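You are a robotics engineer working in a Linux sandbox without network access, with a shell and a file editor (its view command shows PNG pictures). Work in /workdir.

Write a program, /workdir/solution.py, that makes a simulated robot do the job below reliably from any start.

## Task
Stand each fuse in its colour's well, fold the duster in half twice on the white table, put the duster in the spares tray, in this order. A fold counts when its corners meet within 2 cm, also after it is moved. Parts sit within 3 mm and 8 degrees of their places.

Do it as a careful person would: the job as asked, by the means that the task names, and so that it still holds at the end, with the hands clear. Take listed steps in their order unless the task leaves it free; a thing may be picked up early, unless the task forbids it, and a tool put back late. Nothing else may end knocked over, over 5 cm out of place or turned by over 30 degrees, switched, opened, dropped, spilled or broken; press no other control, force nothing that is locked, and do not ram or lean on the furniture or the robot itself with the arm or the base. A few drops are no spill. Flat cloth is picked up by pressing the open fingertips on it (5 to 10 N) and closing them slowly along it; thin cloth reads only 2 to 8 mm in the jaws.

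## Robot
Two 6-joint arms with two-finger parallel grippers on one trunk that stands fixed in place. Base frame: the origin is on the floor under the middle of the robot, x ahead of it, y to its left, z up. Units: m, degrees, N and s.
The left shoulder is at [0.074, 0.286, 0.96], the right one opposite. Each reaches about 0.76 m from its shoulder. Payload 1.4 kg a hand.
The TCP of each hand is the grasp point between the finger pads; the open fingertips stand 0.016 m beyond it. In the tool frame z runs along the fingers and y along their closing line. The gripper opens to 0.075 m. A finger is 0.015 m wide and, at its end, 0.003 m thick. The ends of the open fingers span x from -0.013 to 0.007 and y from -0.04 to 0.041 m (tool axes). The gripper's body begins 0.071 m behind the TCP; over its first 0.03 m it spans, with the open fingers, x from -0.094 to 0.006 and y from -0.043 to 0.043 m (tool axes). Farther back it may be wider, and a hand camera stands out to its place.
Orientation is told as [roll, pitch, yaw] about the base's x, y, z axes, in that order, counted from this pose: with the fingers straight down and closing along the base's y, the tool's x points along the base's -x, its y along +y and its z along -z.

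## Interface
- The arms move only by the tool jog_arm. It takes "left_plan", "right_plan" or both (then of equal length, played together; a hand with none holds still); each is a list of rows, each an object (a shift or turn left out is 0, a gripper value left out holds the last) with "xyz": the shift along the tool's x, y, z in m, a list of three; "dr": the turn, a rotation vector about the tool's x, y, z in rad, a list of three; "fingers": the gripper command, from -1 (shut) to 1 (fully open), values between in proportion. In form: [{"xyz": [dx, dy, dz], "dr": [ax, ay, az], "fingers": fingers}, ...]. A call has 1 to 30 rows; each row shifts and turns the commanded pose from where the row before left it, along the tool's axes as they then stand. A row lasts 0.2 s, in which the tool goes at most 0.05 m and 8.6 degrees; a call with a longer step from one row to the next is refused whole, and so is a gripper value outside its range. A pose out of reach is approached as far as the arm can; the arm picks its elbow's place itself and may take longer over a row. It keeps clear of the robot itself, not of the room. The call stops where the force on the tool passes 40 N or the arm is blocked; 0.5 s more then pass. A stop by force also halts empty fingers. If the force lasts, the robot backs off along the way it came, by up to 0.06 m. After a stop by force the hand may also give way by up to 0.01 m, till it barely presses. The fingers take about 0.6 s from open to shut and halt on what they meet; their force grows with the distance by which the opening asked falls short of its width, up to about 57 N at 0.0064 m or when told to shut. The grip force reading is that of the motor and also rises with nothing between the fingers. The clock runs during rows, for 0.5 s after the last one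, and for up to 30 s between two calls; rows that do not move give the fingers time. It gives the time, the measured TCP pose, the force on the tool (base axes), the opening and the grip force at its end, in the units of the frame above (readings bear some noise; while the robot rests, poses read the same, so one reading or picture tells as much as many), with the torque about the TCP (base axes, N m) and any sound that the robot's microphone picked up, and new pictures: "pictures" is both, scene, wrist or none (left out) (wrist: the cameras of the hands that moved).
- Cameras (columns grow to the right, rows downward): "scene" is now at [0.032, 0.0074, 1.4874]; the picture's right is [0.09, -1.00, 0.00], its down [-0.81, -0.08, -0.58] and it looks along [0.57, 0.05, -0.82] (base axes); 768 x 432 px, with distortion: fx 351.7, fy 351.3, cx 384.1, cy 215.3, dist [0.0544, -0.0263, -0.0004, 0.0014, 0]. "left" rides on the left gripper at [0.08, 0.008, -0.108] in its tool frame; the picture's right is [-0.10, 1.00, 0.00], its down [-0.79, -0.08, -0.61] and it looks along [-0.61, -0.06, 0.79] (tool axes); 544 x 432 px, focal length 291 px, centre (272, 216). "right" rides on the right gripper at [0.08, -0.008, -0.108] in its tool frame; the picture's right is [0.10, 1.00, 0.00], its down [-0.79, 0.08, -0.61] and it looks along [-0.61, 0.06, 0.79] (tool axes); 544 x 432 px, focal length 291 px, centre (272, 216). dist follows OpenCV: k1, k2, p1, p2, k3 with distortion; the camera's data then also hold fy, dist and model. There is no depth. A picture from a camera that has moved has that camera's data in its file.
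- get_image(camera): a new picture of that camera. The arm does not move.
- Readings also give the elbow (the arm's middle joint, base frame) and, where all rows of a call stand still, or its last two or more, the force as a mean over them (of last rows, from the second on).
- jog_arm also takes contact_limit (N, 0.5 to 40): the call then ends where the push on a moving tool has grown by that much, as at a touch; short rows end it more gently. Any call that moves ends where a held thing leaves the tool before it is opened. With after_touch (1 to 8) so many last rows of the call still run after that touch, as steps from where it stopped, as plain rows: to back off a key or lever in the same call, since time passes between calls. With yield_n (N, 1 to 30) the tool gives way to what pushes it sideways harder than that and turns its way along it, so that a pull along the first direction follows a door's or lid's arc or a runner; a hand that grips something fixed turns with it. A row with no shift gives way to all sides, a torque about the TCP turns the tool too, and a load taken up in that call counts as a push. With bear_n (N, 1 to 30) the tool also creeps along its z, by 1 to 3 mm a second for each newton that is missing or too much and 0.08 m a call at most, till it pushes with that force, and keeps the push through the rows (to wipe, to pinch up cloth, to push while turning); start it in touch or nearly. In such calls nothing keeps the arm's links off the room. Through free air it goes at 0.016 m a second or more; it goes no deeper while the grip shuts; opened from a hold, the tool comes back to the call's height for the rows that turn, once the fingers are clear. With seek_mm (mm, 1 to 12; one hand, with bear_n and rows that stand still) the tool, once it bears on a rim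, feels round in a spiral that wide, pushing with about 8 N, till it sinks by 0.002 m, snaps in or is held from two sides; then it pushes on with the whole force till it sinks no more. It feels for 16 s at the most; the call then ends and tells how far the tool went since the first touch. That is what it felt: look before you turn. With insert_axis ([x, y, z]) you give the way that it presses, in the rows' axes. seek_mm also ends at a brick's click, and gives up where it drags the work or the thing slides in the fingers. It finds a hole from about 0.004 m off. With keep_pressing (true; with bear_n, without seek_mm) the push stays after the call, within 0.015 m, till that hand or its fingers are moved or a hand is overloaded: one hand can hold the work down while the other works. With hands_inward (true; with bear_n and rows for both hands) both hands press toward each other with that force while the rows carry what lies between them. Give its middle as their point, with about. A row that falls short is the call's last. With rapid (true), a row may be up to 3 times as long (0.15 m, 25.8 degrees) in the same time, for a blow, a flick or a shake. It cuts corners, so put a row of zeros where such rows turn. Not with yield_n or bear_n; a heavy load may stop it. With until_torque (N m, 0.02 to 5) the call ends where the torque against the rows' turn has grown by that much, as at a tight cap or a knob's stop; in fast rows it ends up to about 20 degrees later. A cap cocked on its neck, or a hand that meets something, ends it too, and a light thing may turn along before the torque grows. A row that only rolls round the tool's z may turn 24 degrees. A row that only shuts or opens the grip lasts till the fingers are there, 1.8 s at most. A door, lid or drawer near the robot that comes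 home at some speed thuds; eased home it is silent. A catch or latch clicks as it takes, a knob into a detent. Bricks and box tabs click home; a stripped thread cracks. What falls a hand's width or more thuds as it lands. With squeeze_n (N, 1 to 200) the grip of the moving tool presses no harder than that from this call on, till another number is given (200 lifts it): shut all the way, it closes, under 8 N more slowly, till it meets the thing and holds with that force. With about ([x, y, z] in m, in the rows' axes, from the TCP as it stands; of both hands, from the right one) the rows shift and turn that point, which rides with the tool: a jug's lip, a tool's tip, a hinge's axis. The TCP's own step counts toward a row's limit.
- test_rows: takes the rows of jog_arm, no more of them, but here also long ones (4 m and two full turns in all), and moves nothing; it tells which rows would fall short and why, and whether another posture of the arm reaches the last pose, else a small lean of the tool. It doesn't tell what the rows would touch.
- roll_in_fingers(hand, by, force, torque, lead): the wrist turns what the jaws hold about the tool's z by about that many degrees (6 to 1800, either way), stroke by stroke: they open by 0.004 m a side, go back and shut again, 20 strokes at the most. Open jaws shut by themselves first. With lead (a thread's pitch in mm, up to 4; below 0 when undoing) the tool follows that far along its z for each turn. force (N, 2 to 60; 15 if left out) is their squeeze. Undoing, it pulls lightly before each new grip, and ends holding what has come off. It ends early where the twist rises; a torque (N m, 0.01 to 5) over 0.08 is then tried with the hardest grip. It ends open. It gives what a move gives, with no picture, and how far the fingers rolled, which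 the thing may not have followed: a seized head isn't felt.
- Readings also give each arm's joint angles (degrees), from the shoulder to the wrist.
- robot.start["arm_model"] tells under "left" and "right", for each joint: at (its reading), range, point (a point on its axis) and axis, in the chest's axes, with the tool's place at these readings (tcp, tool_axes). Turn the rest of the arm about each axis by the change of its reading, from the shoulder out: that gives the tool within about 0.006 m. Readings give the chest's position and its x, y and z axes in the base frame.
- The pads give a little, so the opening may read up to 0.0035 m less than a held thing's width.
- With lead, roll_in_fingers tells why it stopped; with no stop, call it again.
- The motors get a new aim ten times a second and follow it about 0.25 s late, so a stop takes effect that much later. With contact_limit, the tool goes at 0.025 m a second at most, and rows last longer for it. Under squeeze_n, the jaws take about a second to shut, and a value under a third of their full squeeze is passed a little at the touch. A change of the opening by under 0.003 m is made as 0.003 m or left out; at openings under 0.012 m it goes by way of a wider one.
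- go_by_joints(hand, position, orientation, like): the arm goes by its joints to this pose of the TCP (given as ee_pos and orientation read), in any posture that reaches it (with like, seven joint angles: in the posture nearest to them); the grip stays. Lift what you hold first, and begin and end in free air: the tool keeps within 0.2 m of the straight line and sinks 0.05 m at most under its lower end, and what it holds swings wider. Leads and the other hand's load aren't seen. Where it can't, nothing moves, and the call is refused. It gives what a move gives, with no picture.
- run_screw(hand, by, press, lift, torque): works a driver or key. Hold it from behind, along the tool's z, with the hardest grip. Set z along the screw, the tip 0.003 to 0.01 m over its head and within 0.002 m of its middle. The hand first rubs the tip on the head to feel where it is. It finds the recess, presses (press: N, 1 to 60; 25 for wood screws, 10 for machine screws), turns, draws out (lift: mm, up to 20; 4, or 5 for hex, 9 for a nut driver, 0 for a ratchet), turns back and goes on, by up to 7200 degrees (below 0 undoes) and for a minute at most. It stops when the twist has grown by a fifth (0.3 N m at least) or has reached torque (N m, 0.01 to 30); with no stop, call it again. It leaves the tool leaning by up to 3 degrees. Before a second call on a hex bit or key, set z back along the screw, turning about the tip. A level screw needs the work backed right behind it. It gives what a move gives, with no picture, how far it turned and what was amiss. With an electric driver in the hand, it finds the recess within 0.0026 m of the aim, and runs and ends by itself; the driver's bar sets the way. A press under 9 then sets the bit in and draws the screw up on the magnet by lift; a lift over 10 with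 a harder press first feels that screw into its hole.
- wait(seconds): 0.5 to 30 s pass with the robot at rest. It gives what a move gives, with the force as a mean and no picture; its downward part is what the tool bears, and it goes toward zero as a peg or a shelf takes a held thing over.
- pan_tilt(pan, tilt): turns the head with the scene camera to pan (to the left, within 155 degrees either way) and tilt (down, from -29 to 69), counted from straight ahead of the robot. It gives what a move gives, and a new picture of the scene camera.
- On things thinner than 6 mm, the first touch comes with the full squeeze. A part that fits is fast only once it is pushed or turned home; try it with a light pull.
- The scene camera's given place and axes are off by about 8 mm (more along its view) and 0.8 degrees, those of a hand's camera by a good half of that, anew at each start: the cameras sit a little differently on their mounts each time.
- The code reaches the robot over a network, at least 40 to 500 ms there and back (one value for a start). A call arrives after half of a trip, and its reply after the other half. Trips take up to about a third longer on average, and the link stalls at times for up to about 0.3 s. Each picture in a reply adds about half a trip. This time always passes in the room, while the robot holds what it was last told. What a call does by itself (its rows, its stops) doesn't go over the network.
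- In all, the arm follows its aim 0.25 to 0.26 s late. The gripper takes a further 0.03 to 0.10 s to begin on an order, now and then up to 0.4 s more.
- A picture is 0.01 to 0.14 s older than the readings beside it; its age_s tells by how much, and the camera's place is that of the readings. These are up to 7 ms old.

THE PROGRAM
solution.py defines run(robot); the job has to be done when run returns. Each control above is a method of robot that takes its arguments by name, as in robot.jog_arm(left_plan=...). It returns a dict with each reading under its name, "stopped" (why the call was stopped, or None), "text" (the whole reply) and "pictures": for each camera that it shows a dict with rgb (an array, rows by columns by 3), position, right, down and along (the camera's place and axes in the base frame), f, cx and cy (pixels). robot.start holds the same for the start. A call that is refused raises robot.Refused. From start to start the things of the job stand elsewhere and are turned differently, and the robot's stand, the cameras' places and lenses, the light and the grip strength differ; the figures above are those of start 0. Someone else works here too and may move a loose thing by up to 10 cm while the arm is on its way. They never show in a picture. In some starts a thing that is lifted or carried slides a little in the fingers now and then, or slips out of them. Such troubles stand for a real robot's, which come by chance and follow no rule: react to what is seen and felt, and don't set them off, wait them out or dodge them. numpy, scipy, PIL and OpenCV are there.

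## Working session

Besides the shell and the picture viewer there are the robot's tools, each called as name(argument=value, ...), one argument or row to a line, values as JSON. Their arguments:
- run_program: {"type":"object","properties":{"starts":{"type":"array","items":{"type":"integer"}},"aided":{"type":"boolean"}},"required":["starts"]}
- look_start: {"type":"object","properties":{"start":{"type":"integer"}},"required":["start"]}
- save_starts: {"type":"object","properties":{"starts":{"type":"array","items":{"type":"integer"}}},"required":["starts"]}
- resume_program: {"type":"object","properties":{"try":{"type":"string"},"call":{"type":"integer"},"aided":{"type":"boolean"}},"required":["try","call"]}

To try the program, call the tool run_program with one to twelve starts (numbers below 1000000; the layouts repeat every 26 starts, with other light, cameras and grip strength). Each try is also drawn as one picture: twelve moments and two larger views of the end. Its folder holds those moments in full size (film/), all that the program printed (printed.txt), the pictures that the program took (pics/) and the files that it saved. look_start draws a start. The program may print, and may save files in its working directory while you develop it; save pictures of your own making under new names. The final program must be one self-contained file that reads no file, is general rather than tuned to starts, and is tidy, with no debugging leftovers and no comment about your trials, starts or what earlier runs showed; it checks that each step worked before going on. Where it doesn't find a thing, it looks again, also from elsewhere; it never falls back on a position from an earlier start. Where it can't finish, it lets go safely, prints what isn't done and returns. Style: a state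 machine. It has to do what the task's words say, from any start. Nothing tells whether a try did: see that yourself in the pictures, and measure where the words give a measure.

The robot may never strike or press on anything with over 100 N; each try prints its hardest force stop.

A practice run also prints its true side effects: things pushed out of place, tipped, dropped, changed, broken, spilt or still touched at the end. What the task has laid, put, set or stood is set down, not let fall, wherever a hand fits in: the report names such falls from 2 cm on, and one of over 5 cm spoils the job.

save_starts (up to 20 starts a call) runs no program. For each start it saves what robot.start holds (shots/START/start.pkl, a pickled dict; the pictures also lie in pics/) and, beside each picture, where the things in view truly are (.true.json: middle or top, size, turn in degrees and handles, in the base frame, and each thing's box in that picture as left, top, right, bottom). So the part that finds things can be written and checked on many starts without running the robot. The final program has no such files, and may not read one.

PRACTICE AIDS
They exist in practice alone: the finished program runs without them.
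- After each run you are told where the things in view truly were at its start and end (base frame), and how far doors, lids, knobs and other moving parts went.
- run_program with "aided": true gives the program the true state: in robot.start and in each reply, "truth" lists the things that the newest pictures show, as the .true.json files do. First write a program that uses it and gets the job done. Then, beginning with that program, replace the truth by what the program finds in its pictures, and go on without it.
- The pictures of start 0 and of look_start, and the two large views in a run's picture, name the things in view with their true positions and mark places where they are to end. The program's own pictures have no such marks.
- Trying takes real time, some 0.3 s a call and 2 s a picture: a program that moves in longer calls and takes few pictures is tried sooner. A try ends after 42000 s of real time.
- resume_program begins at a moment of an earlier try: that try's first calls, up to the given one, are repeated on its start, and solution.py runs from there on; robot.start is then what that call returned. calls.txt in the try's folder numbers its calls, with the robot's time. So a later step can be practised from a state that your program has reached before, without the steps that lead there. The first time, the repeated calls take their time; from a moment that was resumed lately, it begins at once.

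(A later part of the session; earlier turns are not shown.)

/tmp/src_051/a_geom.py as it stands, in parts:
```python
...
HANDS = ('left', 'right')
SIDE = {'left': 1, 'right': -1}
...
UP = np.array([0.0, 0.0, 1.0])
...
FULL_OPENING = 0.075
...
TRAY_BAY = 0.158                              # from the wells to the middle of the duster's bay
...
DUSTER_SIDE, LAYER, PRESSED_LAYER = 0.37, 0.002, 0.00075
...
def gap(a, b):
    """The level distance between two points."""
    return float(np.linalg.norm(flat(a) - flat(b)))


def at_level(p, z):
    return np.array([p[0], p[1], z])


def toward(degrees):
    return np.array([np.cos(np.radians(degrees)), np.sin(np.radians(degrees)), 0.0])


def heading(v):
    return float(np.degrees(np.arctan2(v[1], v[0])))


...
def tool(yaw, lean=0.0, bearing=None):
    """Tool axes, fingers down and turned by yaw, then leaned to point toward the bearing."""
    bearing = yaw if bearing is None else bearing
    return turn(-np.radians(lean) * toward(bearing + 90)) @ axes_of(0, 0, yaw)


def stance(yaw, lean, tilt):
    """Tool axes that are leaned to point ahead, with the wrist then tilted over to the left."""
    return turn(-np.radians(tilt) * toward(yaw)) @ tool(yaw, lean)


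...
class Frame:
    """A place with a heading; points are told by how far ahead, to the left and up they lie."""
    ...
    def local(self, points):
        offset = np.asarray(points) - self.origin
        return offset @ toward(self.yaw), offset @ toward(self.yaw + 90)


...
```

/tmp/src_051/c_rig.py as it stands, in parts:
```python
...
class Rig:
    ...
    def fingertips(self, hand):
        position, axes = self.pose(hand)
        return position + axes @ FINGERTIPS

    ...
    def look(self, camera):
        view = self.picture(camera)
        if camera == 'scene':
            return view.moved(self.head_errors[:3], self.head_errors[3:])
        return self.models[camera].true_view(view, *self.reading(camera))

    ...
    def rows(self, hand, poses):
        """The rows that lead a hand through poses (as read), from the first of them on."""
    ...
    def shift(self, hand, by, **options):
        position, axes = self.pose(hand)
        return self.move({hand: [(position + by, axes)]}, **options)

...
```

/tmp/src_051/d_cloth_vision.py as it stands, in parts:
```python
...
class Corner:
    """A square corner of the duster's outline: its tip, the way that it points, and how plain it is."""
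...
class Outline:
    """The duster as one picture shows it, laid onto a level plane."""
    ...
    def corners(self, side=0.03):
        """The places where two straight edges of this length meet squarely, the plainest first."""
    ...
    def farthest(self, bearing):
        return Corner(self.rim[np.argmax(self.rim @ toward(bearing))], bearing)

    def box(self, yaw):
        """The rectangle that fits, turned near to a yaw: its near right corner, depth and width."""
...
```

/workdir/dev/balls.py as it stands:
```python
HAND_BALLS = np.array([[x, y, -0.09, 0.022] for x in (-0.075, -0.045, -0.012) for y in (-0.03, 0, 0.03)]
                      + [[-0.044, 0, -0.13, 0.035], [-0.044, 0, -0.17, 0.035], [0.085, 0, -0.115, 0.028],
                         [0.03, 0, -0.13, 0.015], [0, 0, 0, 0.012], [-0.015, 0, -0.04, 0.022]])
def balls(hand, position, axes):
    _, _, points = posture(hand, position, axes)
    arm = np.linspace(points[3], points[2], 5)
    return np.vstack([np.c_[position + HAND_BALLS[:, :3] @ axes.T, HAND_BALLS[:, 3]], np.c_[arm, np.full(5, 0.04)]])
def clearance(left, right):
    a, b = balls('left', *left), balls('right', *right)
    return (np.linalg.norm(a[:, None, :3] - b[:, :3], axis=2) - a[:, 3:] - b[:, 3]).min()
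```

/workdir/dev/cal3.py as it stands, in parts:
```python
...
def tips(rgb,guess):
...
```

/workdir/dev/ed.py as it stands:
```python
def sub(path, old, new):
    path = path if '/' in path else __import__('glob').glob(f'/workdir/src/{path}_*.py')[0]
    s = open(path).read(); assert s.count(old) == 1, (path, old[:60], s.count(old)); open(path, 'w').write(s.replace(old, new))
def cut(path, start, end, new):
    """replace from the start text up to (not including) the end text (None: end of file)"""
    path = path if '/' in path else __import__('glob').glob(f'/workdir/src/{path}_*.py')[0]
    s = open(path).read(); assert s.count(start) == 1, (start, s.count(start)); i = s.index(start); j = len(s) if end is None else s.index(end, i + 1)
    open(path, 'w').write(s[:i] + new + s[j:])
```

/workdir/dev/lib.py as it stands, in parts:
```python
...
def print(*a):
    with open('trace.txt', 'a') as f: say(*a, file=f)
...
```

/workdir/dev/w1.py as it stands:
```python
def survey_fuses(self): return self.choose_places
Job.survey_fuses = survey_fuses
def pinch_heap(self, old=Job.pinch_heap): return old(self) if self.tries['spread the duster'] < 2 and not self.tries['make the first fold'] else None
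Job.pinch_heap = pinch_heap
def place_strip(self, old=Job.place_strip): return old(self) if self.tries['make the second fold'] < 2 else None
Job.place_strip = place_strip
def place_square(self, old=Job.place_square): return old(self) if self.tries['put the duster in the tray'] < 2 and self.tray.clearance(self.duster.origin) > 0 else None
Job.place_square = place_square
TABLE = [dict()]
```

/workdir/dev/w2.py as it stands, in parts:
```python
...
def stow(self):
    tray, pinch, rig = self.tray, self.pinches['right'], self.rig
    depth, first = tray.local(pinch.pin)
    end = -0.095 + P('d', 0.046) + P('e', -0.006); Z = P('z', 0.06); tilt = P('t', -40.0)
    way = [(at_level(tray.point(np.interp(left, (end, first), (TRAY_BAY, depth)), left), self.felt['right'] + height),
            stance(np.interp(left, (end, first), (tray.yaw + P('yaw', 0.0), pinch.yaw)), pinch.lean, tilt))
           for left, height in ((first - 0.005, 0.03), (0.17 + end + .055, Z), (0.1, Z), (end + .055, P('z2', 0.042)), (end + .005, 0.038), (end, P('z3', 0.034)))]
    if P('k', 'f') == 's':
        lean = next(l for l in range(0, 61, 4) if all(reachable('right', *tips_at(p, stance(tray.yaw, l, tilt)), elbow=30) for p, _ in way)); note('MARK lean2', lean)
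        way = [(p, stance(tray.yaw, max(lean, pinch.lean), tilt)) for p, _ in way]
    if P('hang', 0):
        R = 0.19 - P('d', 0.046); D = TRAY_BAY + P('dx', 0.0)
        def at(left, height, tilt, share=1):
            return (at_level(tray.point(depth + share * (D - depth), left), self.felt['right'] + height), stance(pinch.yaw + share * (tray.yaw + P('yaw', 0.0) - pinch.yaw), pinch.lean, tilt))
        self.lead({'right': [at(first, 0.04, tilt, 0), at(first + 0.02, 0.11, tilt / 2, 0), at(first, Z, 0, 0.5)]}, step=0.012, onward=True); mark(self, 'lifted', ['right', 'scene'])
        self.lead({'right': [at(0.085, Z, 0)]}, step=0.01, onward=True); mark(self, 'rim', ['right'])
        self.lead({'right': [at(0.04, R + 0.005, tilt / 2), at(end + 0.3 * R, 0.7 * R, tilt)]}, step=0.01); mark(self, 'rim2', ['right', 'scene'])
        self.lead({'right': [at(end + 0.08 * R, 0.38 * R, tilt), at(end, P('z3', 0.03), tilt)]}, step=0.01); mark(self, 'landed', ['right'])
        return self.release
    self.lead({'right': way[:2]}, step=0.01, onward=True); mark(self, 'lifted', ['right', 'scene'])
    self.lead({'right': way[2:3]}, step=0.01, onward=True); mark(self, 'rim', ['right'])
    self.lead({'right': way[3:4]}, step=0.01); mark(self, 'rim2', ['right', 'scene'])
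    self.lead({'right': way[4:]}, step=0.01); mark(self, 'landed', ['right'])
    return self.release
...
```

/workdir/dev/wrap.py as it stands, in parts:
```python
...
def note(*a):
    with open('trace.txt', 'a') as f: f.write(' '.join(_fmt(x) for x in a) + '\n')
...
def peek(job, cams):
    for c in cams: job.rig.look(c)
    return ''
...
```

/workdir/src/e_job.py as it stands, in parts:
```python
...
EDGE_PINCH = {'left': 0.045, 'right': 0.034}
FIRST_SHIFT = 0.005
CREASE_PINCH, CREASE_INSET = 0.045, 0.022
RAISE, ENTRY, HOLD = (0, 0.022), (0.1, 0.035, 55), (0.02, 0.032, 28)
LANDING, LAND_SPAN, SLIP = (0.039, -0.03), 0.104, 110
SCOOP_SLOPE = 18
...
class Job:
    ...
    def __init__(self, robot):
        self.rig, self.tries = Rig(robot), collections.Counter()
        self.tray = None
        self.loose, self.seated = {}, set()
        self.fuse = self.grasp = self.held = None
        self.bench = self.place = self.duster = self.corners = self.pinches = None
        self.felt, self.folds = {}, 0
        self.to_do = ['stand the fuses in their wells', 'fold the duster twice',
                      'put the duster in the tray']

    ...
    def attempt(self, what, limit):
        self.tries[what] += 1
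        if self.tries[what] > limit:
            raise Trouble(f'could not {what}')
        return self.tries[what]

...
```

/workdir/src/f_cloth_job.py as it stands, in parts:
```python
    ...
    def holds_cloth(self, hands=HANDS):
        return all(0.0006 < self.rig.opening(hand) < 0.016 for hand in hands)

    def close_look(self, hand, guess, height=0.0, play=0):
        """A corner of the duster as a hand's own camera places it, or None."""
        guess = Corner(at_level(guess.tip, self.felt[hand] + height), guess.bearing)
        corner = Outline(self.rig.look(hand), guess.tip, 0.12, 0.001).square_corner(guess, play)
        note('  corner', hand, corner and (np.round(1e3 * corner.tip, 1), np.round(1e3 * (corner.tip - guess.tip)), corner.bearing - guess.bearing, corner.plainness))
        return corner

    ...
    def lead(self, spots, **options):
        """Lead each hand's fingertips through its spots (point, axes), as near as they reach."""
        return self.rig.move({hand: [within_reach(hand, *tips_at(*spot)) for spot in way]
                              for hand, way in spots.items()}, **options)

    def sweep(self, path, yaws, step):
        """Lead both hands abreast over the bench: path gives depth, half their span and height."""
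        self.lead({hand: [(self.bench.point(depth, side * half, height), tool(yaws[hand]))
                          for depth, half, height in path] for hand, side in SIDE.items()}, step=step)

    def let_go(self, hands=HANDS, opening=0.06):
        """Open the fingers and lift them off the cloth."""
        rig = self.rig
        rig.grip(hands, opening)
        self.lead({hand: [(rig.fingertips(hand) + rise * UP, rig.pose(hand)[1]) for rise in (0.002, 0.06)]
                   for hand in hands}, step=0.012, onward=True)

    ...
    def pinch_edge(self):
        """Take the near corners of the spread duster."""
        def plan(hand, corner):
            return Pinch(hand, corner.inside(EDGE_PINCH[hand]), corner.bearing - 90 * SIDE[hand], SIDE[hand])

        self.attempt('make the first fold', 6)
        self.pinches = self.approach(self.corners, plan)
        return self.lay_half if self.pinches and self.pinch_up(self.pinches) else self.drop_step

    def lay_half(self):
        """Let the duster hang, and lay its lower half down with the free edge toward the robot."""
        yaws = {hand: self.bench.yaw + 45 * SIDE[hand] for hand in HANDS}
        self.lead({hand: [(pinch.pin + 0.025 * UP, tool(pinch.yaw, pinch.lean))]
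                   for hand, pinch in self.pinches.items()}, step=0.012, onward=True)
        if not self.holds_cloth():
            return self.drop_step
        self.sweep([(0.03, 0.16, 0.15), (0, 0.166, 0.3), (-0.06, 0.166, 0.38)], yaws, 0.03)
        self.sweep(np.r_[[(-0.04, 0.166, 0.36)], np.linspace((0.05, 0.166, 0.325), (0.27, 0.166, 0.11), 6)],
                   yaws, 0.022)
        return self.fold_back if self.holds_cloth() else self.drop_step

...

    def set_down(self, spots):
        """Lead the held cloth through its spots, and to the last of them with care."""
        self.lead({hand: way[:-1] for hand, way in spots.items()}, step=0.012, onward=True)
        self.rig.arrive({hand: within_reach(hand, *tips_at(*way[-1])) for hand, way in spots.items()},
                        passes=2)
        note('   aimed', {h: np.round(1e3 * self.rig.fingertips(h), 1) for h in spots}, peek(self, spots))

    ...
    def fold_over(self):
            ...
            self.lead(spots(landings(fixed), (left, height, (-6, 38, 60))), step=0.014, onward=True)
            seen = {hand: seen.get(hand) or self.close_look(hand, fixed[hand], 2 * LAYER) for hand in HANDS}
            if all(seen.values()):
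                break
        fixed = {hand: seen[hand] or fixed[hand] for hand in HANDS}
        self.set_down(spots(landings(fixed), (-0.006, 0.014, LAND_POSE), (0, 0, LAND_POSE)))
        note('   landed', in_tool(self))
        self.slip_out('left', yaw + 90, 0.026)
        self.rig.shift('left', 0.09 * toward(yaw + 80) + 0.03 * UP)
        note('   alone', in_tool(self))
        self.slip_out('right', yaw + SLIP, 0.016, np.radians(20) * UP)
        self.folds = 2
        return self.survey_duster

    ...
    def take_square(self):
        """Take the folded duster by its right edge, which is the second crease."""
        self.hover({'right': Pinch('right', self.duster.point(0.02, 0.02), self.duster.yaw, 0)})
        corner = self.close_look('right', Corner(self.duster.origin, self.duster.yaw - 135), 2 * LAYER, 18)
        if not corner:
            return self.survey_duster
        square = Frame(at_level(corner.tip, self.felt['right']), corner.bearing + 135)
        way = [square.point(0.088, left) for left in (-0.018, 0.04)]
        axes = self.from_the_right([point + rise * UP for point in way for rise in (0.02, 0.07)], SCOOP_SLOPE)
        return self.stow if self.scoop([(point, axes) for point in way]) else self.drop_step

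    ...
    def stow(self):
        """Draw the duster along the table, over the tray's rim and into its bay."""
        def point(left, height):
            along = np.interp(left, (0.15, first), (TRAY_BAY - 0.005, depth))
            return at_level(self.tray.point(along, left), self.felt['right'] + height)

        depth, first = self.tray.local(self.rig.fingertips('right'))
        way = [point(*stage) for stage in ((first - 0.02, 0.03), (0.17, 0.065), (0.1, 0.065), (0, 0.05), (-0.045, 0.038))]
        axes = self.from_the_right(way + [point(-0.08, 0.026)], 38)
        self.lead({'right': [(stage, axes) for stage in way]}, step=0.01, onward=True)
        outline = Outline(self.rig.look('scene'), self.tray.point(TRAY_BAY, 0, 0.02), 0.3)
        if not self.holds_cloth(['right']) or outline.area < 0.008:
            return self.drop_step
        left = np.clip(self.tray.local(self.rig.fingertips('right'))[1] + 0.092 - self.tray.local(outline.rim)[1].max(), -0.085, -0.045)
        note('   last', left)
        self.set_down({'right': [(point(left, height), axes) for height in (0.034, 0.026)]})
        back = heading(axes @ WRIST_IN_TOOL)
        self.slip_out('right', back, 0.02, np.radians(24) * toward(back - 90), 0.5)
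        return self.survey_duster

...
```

View /tmp/a.png

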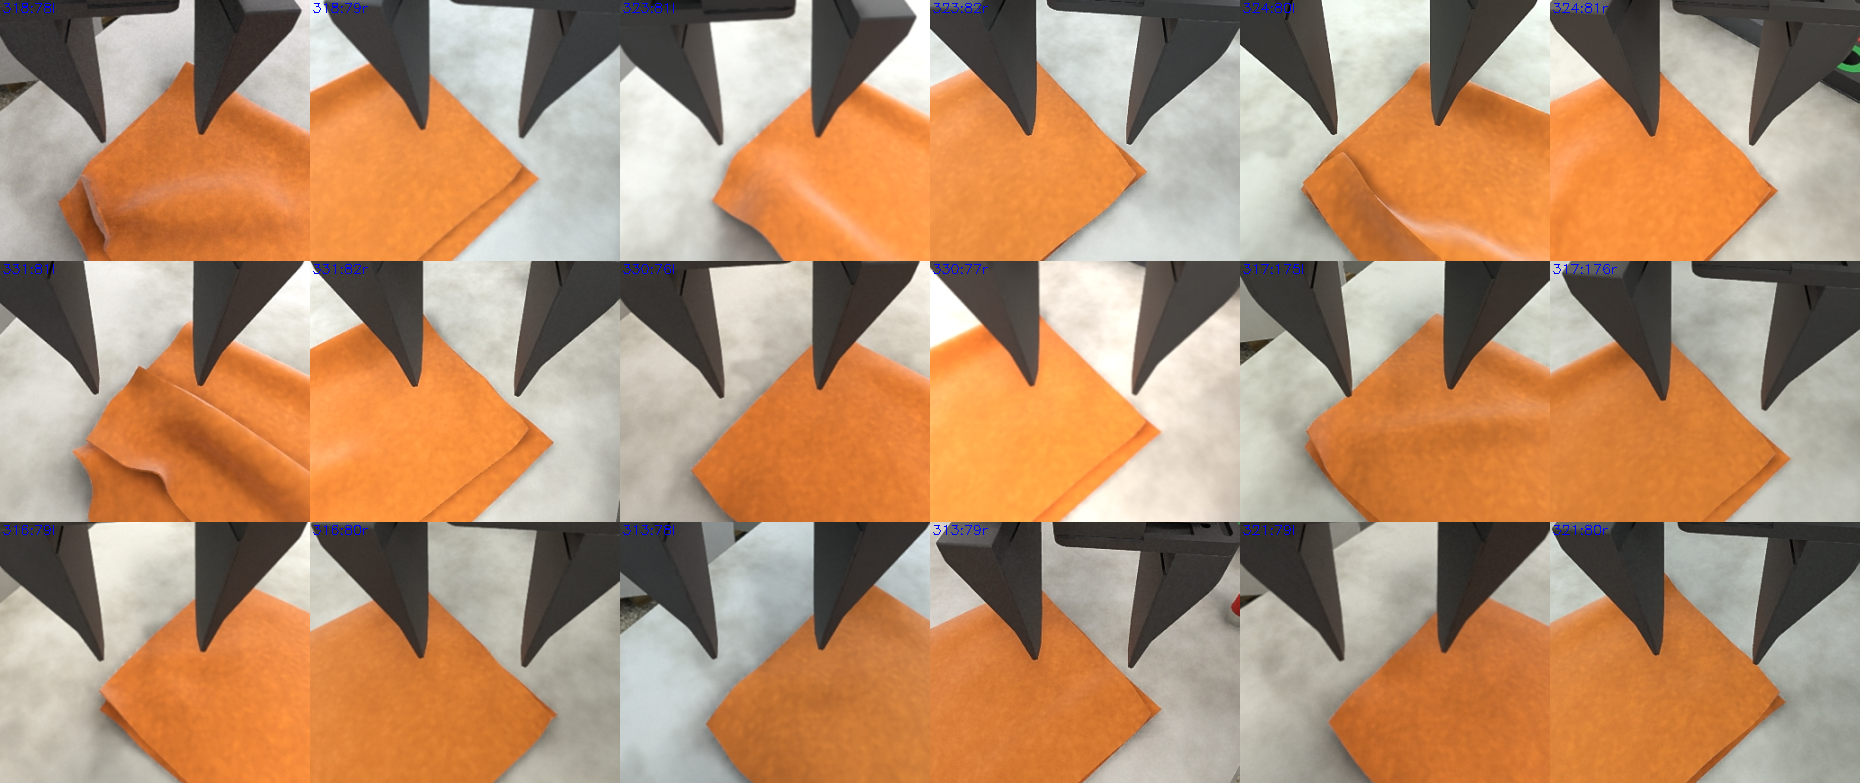

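```bash
cd /workdir && cat > /tmp/v.py <<'E'
import sys,re,cv2,numpy as np
run=sys.argv[1]; rows=[]
for s in sys.argv[2:]:
    d=f'/workdir/runs/{int(run):03d}_start{s}'; t=open(d+'/trace.txt').read(); j=t.index('place_strip'); i=t.rindex('pinch_edge',0,j)
    pre=re.findall(r'#(\d+) pic (s)',t[:i])[-1:]; P=re.findall(r'#(\d+) pic ([sl])',t[i:j]); L=[p for p in P if p[1]=='l']; S=[p for p in P if p[1]=='s']
    ims=[]
    for n,c in pre+L[:1]+S[:1]+L[-2:]+S[-1:]:
        im=cv2.imread(f'{d}/p{int(n):03d}{c}.png'); im=im[60:348,130:492] if c=='s' else cv2.resize(im[::-1,::-1],(362,288),interpolation=cv2.INTER_AREA)
        im=im.copy(); cv2.putText(im,f'{s}:{n}{c}',(2,12),0,0.45,(255,0,0),1); ims.append(im)
    rows.append(np.hstack(ims))
cv2.imwrite('/tmp/a.png',cv2.resize(np.vstack(rows),None,fx=.9,fy=.9,interpolation=cv2.INTER_AREA))
E
python /tmp/v.py 52 318 323 324 331 330
```

```text
(no output)
```

View /tmp/a.png

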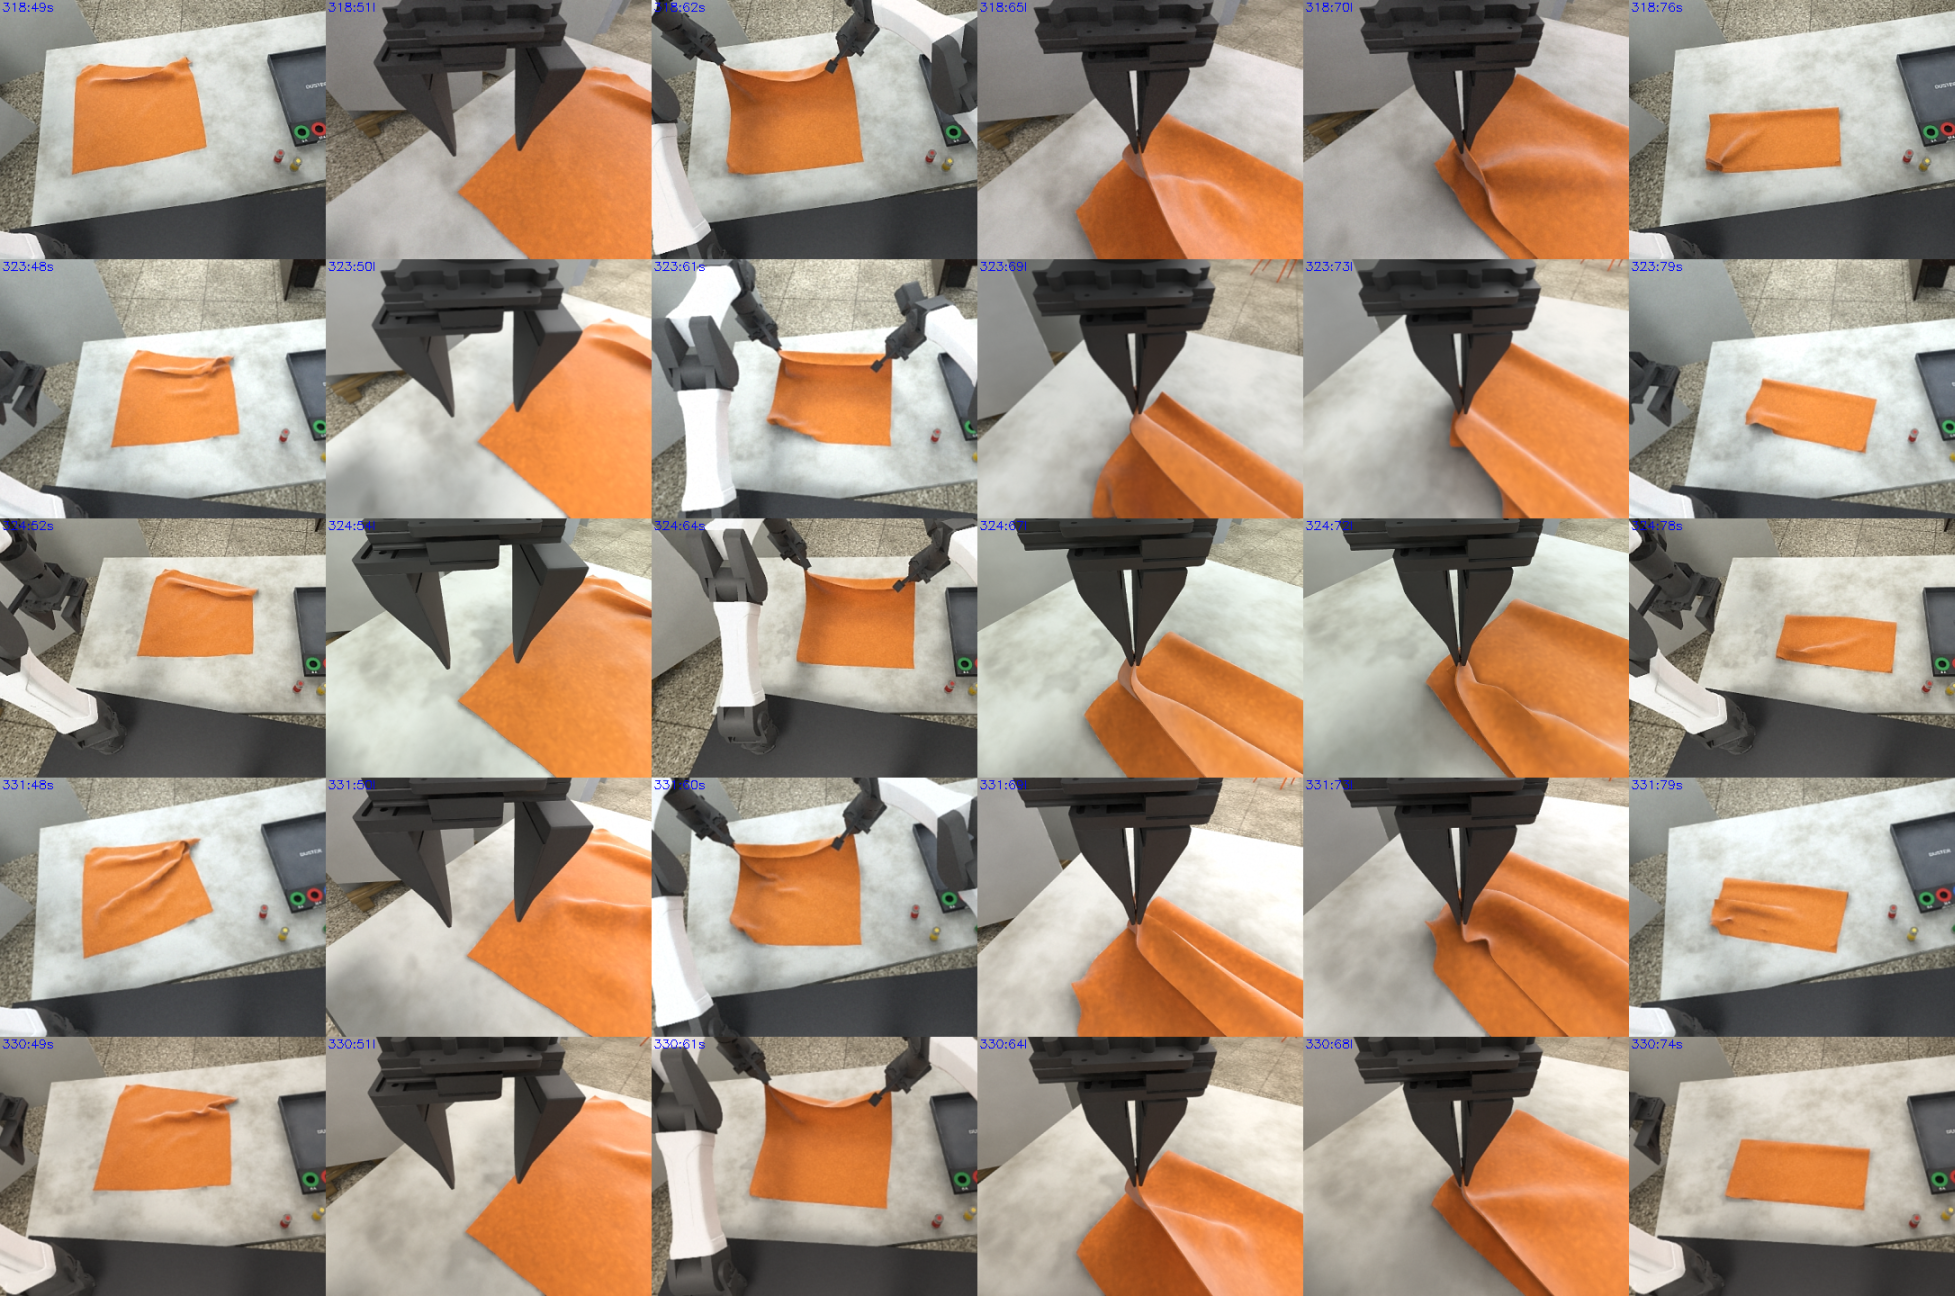

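```bash
cd /workdir && cat > dev/g1.py <<'E'
import sys,re,glob,numpy as np
for run in sys.argv[1:]:
  for d in sorted(glob.glob(f'/workdir/runs/{int(run):03d}_*')):
    t=open(d+'/trace.txt').read()
    if 'place_strip' not in t: continue
    j=t.index('place_strip'); i=t.rindex('pinch_edge',0,j); u=t[i:j]
    k=u.index('aimed'); tips=np.array(re.findall(r'-?[\d.]+',u[k:u.index('\n',k)]),float).reshape(2,3)-[0,0,740]
    tr=lambda s: np.array(re.findall(r'-?\d+',s[s.rindex('TRUTH'):].split('top')[0]),float).reshape(4,3)
    c=tr(u[:k]); e=tr(u)
    rel=re.findall(r'0-3 \[(.*?)\] 1-2 \[(.*?)\]',u)[-1]
    pr=re.findall(r'pressed .*?right: \(\[(.*?)\]',u)[-1]
    pl=re.findall(r'corner (\w)\w+ (?:None|\(.*, ([\d.]+)\))',u[u.index('fold_back'):])
    print(d[-3:],'/'.join(re.findall(r't: \(([\d.]+)',re.search(r'closed.*',u)[0])),'grip',np.linalg.norm(c[:2]-tips,axis=1).round(),'span',round(np.linalg.norm(tips[0]-tips[1])),'2-3',round(np.linalg.norm((e[2]-e[3])[:2])),'z3',e[3,2],'L',rel[0],'R',rel[1],'|',pr,'|',' '.join(a+b[1:4] for a,b in pl), *re.findall(r'taut (\S+)',u), 'held!' if 'held thing' in u[:u.index('lay_half')] else '')
E
python dev/g1.py 50 51 52
```

```text
157 1.8/1.8 grip [22. 13.] span 325 2-3 368 z3 1.0 L -2 4 1 R 4 12 8 | -6.5 -5.2 3.3 | l.72 r.90 
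159 1.8/2 grip [26. 10.] span 317 2-3 361 z3 10.0 L 0 9 14 R 2 9 10 | -1 -3 2.5 | l.34 r.76 
161 1.7/1.7 grip [17. 13.] span 330 2-3 362 z3 15.0 L 30 14 -2 R 18 12 8 | -4.2 -3.5 0.8 | l.61 r.74 
186 1.7/2 grip [23.  7.] span 325 2-3 367 z3 1.0 L 0 7 9 R 0 13 8 | -4.9 -6.5 1.2 | l.74 r.89 
191 1.9/2 grip [28. 14.] span 323 2-3 360 z3 10.0 L 8 6 26 R 0 10 8 | -4.1 -4.7 3 | l.29 r.88 
219 1.9/1.5 grip [18. 19.] span 324 2-3 363 z3 1.0 L 7 8 12 R 3 7 10 | -5.1 -4.2 3.3 | l.66 r.88 
220 2/1.8 grip [25. 26.] span 323 2-3 365 z3 1.0 L -2 7 0 R 2 8 11 | -2.9 -4 2.3 | l.68 r.71 
235 1.8/1.3 grip [12. 11.] span 323 2-3 367 z3 1.0 L 3 0 20 R 5 9 9 | -5.7 -5.8 -0.1 | l.70 r.89 
238 1.9/1.5 grip [6. 7.] span 327 2-3 367 z3 10.0 L -1 9 2 R 4 15 7 | -4.7 -6.3 0.9 | l.69 r.84 
240 1.8/1.5 grip [23.  8.] span 331 2-3 368 z3 1.0 L 0 1 14 R 9 9 9 | -6.2 -4.8 2.6 | l.57 r.74 
263 1.8/1.8 grip [12.  8.] span 322 2-3 367 z3 11.0 L -1 6 3 R 0 11 9 | -3.2 -5.1 1.8 | l.72 r.77 
269 1.7/1.7 grip [29. 18.] span 321 2-3 370 z3 1.0 L -6 3 1 R 3 14 8 | -6.3 -5.2 3.8 | l.64 r.72 
271 1.8/1.8 grip [27. 21.] span 328 2-3 369 z3 7.0 L -2 -1 3 R 2 6 9 | -4 -5.5 2.3 | l.76 r.97 
291 1.9/1.9 grip [30. 19.] span 330 2-3 366 z3 1.0 L 1 3 16 R 4 3 10 | -4.7 -1.1 2.9 | l.50 r.73 
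298 1.7/1.4 grip [23. 15.] span 322 2-3 361 z3 9.0 L 6 -12 28 R 13 3 8 | -4.8 -5.5 0.6 | l.29 r.79 
300 1.8/1.8 grip [28. 15.] span 330 2-3 364 z3 1.0 L -20 -14 24 R 8 6 9 | -3.5 -4.4 1.6 | l.73 r.68 
313 1.7/2 grip [21. 10.] span 323 2-3 369 z3 1.0 L -5 2 12 R 1 12 9 | -3.7 -3.8 3.2 | l.55 r.78 
315 1.9/1.9 grip [17.  3.] span 325 2-3 371 z3 1.0 L 5 7 5 R 2 14 7 | -2.3 -4.2 1.4 | l.64 r.81 
316 1.9/1.8 grip [15. 21.] span 319 2-3 367 z3 1.0 L 7 5 14 R 1 8 10 | -3.7 -4.7 2.2 | l.61 r.76 
317 1.9/1.5 grip [23.  9.] span 330 2-3 368 z3 1.0 L 5 -5 25 R 10 8 8 | -3.5 -5 3.4 | l.67 r r.72 
318 1.8/1.4 grip [25.  7.] span 331 2-3 364 z3 12.0 L 18 -21 30 R 13 5 8 | -7.3 -5.6 2.4 | l.36 r.79 
320 1.9/1.5 grip [ 8. 12.] span 319 2-3 364 z3 1.0 L 6 4 11 R 6 9 9 | -7 -6 -1.3 | l.57 r.72 
321 1.8/1.8 grip [23. 21.] span 324 2-3 362 z3 12.0 L -6 2 7 R 7 4 11 | -5.5 -3.8 0.1 | l.40 r.88 
323 1.7/1.7 grip [26. 28.] span 332 2-3 349 z3 1.0 L -24 27 0 R 4 12 11 | -5 -5 2.3 | l r.73 l l 
324 1.8/1.8 grip [12. 18.] span 328 2-3 370 z3 1.0 L 2 -6 18 R 2 8 10 | -2.4 -3.1 -0.6 | l.56 r.61 
326 1.7/1.4 grip [38. 20.] span 324 2-3 366 z3 14.0 L 0 -7 15 R 12 7 9 | -5.3 -6.4 1.3 | l.69 r.72 
330 1.8/1.3 grip [33.  9.] span 332 2-3 369 z3 1.0 L -2 0 10 R 12 6 8 | -3.9 -3.7 0.8 | l.62 r.83 
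331 1.9/1.4 grip [12. 14.] span 314 2-3 355 z3 1.0 L 4 6 16 R 19 4 9 | -4.7 -5.8 -1.6 | l r l r.63 l 
```

```bash
cd /workdir/dev && cp -r ../src /tmp/src_052 && python - <<'E'
from ed import *
sub('f',"def sweep(self, path, yaws, step):","def sweep(self, path, yaws, step, **options):")
sub('f',"for hand, side in SIDE.items()}, step=step)","for hand, side in SIDE.items()}, step=step, **options)")
cut('f',"        self.sweep([(0.03, 0.16, 0.15), (0, 0.166, 0.3)","    def set_down",'''        self.sweep([(0.03, 0.16, 0.15)], yaws, 0.03)
        return self.lay_half

    def lay_half(self):
        """Let the duster hang, and lay its lower half down with the free edge toward the robot."""
        yaws = {hand: self.bench.yaw + 45 * SIDE[hand] for hand in HANDS}
        self.attempt('lay the duster out', 12)
        self.sweep([(0, 0.166, 0.3), (-0.06, 0.169, 0.405)], yaws, 0.03)
        self.sweep(np.r_[[(-0.04, 0.169, 0.38)], np.linspace((0.05, 0.169, 0.328), (0.27, 0.169, 0.11), 6)],
                   yaws, 0.022, onward=True)
        self.sweep([(0.27, 0.186, 0.11)], yaws, 0.006, onward=True)
        self.span = gap(*[self.rig.fingertips(hand) for hand in HANDS])
        self.sweep([(0.27, self.span / 2 - 0.005, 0.11)], yaws, 0.008, onward=True)
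        note('taut', round(1e3 * self.span))
        return self.fold_back if self.holds_cloth() else self.drop_step

    def fold_back(self):
        """The first fold: bring the held corners back onto the free ones."""
        def spots(corners, *stages):
            """Each stage: how far round the crease (degrees), and how much slack the cloth has."""
            ways = {}
            for hand, corner in corners.items():
                inset = (DUSTER_SIDE - self.span) / 2 + INSET_BIAS * SIDE[hand]
                crease = Frame(at_level(corner.tip, self.felt[hand]), yaw).point(
                    DUSTER_SIDE / 2, -FIRST_SHIFT - SIDE[hand] * (inset + SLACK))
                ways[hand] = [(Frame(crease, yaw).point(*(DUSTER_SIDE / 2 - inset - slack) * toward(angle)[[0, 2, 1]]),
                               tool(yaw + 45 * SIDE[hand])) for angle, slack in stages]
            return ways

        outline = Outline(self.rig.look('scene'), self.bench.point(0.1, 0), 0.35)
        if outline.area < 0.03:
            return self.drop_step
        left, right = (outline.farthest(self.bench.yaw + 135 * SIDE[hand]).tip for hand in HANDS)
        yaw, middle = heading(left - right) - 90, (left + right) / 2
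        depth, along = Frame(middle, yaw).local(outline.rim)
        crooked = np.ptp(depth[(depth < 0.06) & (np.abs(along) < 0.165)])
        note('laid', middle, yaw, gap(left, right), crooked)
        if abs(gap(left, right) - DUSTER_SIDE) > 0.035 or gap(middle, self.bench.origin) > 0.16:
            return self.drop_step
        if crooked > 0.014 and self.tries['lay the duster out'] % 4:
            return self.lay_half
        free = {hand: Corner(Frame(middle, yaw).point(0, side * DUSTER_SIDE / 2), yaw + 135 * side)
                for hand, side in SIDE.items()}
        self.lead(spots(free, (88, ARC + 0.017), (107, ARC + 0.006), (124, ARC)), step=0.016)
        seen = {}
        for stage in (150, 0.018), (159, 0.015), (146, 0.036):
            self.lead(spots(free, stage), step=0.014)
            seen = {hand: seen.get(hand) or self.close_look(hand, free[hand]) for hand in HANDS}
            if all(seen.values()):
                break
        free = {hand: seen[hand] or free[hand] for hand in HANDS}
        self.set_down(spots(free, (167, 0.006), (172, 0.005)))
        note(peek(self, ['scene']))
        self.let_go(opening=FULL_OPENING)
        self.folds = 1
        return self.survey_duster

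''')
sub('f','''    def lay_half(self):
        """Let the duster hang, and lay its lower half down with the free edge toward the robot."""
        yaws = {hand: self.bench.yaw + 45 * SIDE[hand] for hand in HANDS}
        self.lead(''','''    def lift_edge(self):
        yaws = {hand: self.bench.yaw + 45 * SIDE[hand] for hand in HANDS}
        self.lead(''')
sub('f',"return self.lay_half if self.pinches and","return self.lift_edge if self.pinches and")
sub('e',"FIRST_SHIFT = 0.005","FIRST_SHIFT, INSET_BIAS, SLACK, ARC = 0.003, 0.003, 0.004, 0.014")
sub('e',"self.felt, self.folds = {}, 0","self.felt, self.folds, self.span = {}, 0, None")
sub('e',"(0.039, -0.03), 0.104","(0.039, -0.033), 0.104")
sub('f',"self.rig.shift('left', 0.09 * toward(yaw + 80) + 0.03 * UP)","self.lead({'left': [(self.rig.fingertips('left') + 0.1 * toward(yaw + 80) + 0.02 * UP, stance(yaw - 10, 15, 45))]})")
# stow: closed loop in depth too
cut('f',"        left = np.clip(self.tray.local(self.rig.fingertips","        back = heading(axes","""        tips, (depths, lefts) = self.tray.local(self.rig.fingertips('right')), self.tray.local(outline.rim)
        end = self.tray.point(tips[0] + np.clip(TRAY_BAY - (depths.min() + depths.max()) / 2, -0.03, 0.03),
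                              np.clip(tips[1] + 0.094 - lefts.max(), -0.085, -0.045))
        note('   last', tips, self.tray.local(end), outline.box(self.tray.yaw)[0].yaw - self.tray.yaw)
        self.set_down({'right': [(at_level(end, self.felt['right'] + height), axes) for height in (0.034, 0.026)]})
""")
sub('f',"(0, 0.05), (-0.045, 0.038))]","(0, 0.05), (-0.035, 0.04))]")
sub('f',"square.point(0.088, left)","square.point(0.094, left)")
sub('f',"TRAY_BAY - 0.005, depth","TRAY_BAY, depth")
s=open('w1.py').read()
s=s.replace("if self.tries['spread the duster'] < 2 and not self.tries['make the first fold']","if self.tries['spread the duster'] < 3 and not self.tries['make the second fold']")
open('w1.py','w').write(s)
E
cd .. && grep -E "^#|^survey|calibrated" runs/052_start317/trace.txt | head -20 | cut -c1-100; tail -2 runs/052_start330/trace.txt;  python dev/build.py extra=w1 && for s in 1 23; do V=0 python dev/mock.py $s c 2>&1 | tail -3; sed -n '/pinch_edge/,$p' /tmp/mock/trace.txt | grep -E "^#|unreach|CLEAR|Trace|Error|by " | cut -c1-130 | awk '{k=$1 $2; if(k!=p||$1!="unreachable")printf "%s |", $0; p=k}' | tail -32; done
```

```text
#0 t=0 find_tray
#3 t=5 calibrate
#30 t=65 find_tray
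#34 t=68 calibrate
#61 t=130 find_tray
#65 t=133 calibrate
#92 t=195 find_tray
#96 t=198 calibrate
calibrated 0.5699 (5, 3, 4, 3, 5, 5, 5, 5, 5, 5) [0.3763 -0.3595 0.7654] 5.469
#123 t=260 survey_fuses
#123 t=260 choose_places
#123 t=260 survey_duster
survey [0.4113 0.0534 0.7432] 7.815 size 0.195 0.1748 1.073
#124 t=260 pinch_heap
#135 t=291 spread
#141 t=310 survey_duster
survey [0.3326 0.0095 0.7432] 3.245 size 0.3438 0.3569 0.9865
#144 t=319 pinch_edge
#153 t=340 lay_half
#156 t=352 fold_back
survey [0.4704 -0.3615 0.7423] 0 size 0.2025 0.1965 1.005
#167 t=361 place_square
1812 lines
The job is done.
time 5.653884649276733
#48 t=92 pinch_edge |#56 t=112 lift_edge |#58 t=116 lay_half |#62 t=131 fold_back |#74 t=145 survey_duster |#77 t=151 place_strip |#89 t=183 raise_end |   CLEARANCE 52 |   CLEARANCE 52 |   CLEARANCE 44 |   CLEARANCE 46 |   CLEARANCE 55 |#97 t=197 take_corners |   CLEARANCE 53 |   CLEARANCE 57 |#112 t=205 fold_over |#131 t=233 survey_duster |#134 t=240 place_square |#143 t=249 take_square |   by 60 |#157 t=259 stow |   by 45 |#166 t=272 survey_duster |#168 t=274 finish |The job is done.
time 5.946030855178833
#48 t=95 pinch_edge |#55 t=114 lift_edge |#57 t=118 lay_half |#61 t=132 fold_back |#73 t=147 survey_duster |#76 t=154 place_strip |#88 t=184 raise_end |   CLEARANCE 54 |   CLEARANCE 54 |   CLEARANCE 47 |   CLEARANCE 48 |   CLEARANCE 58 |#96 t=199 take_corners |   CLEARANCE 54 |   CLEARANCE 57 |#111 t=207 fold_over |#130 t=235 survey_duster |#133 t=241 place_square |#141 t=253 take_square |   by 60 |#154 t=263 stow |   by 30 |#163 t=276 survey_duster |#165 t=279 finish |
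```

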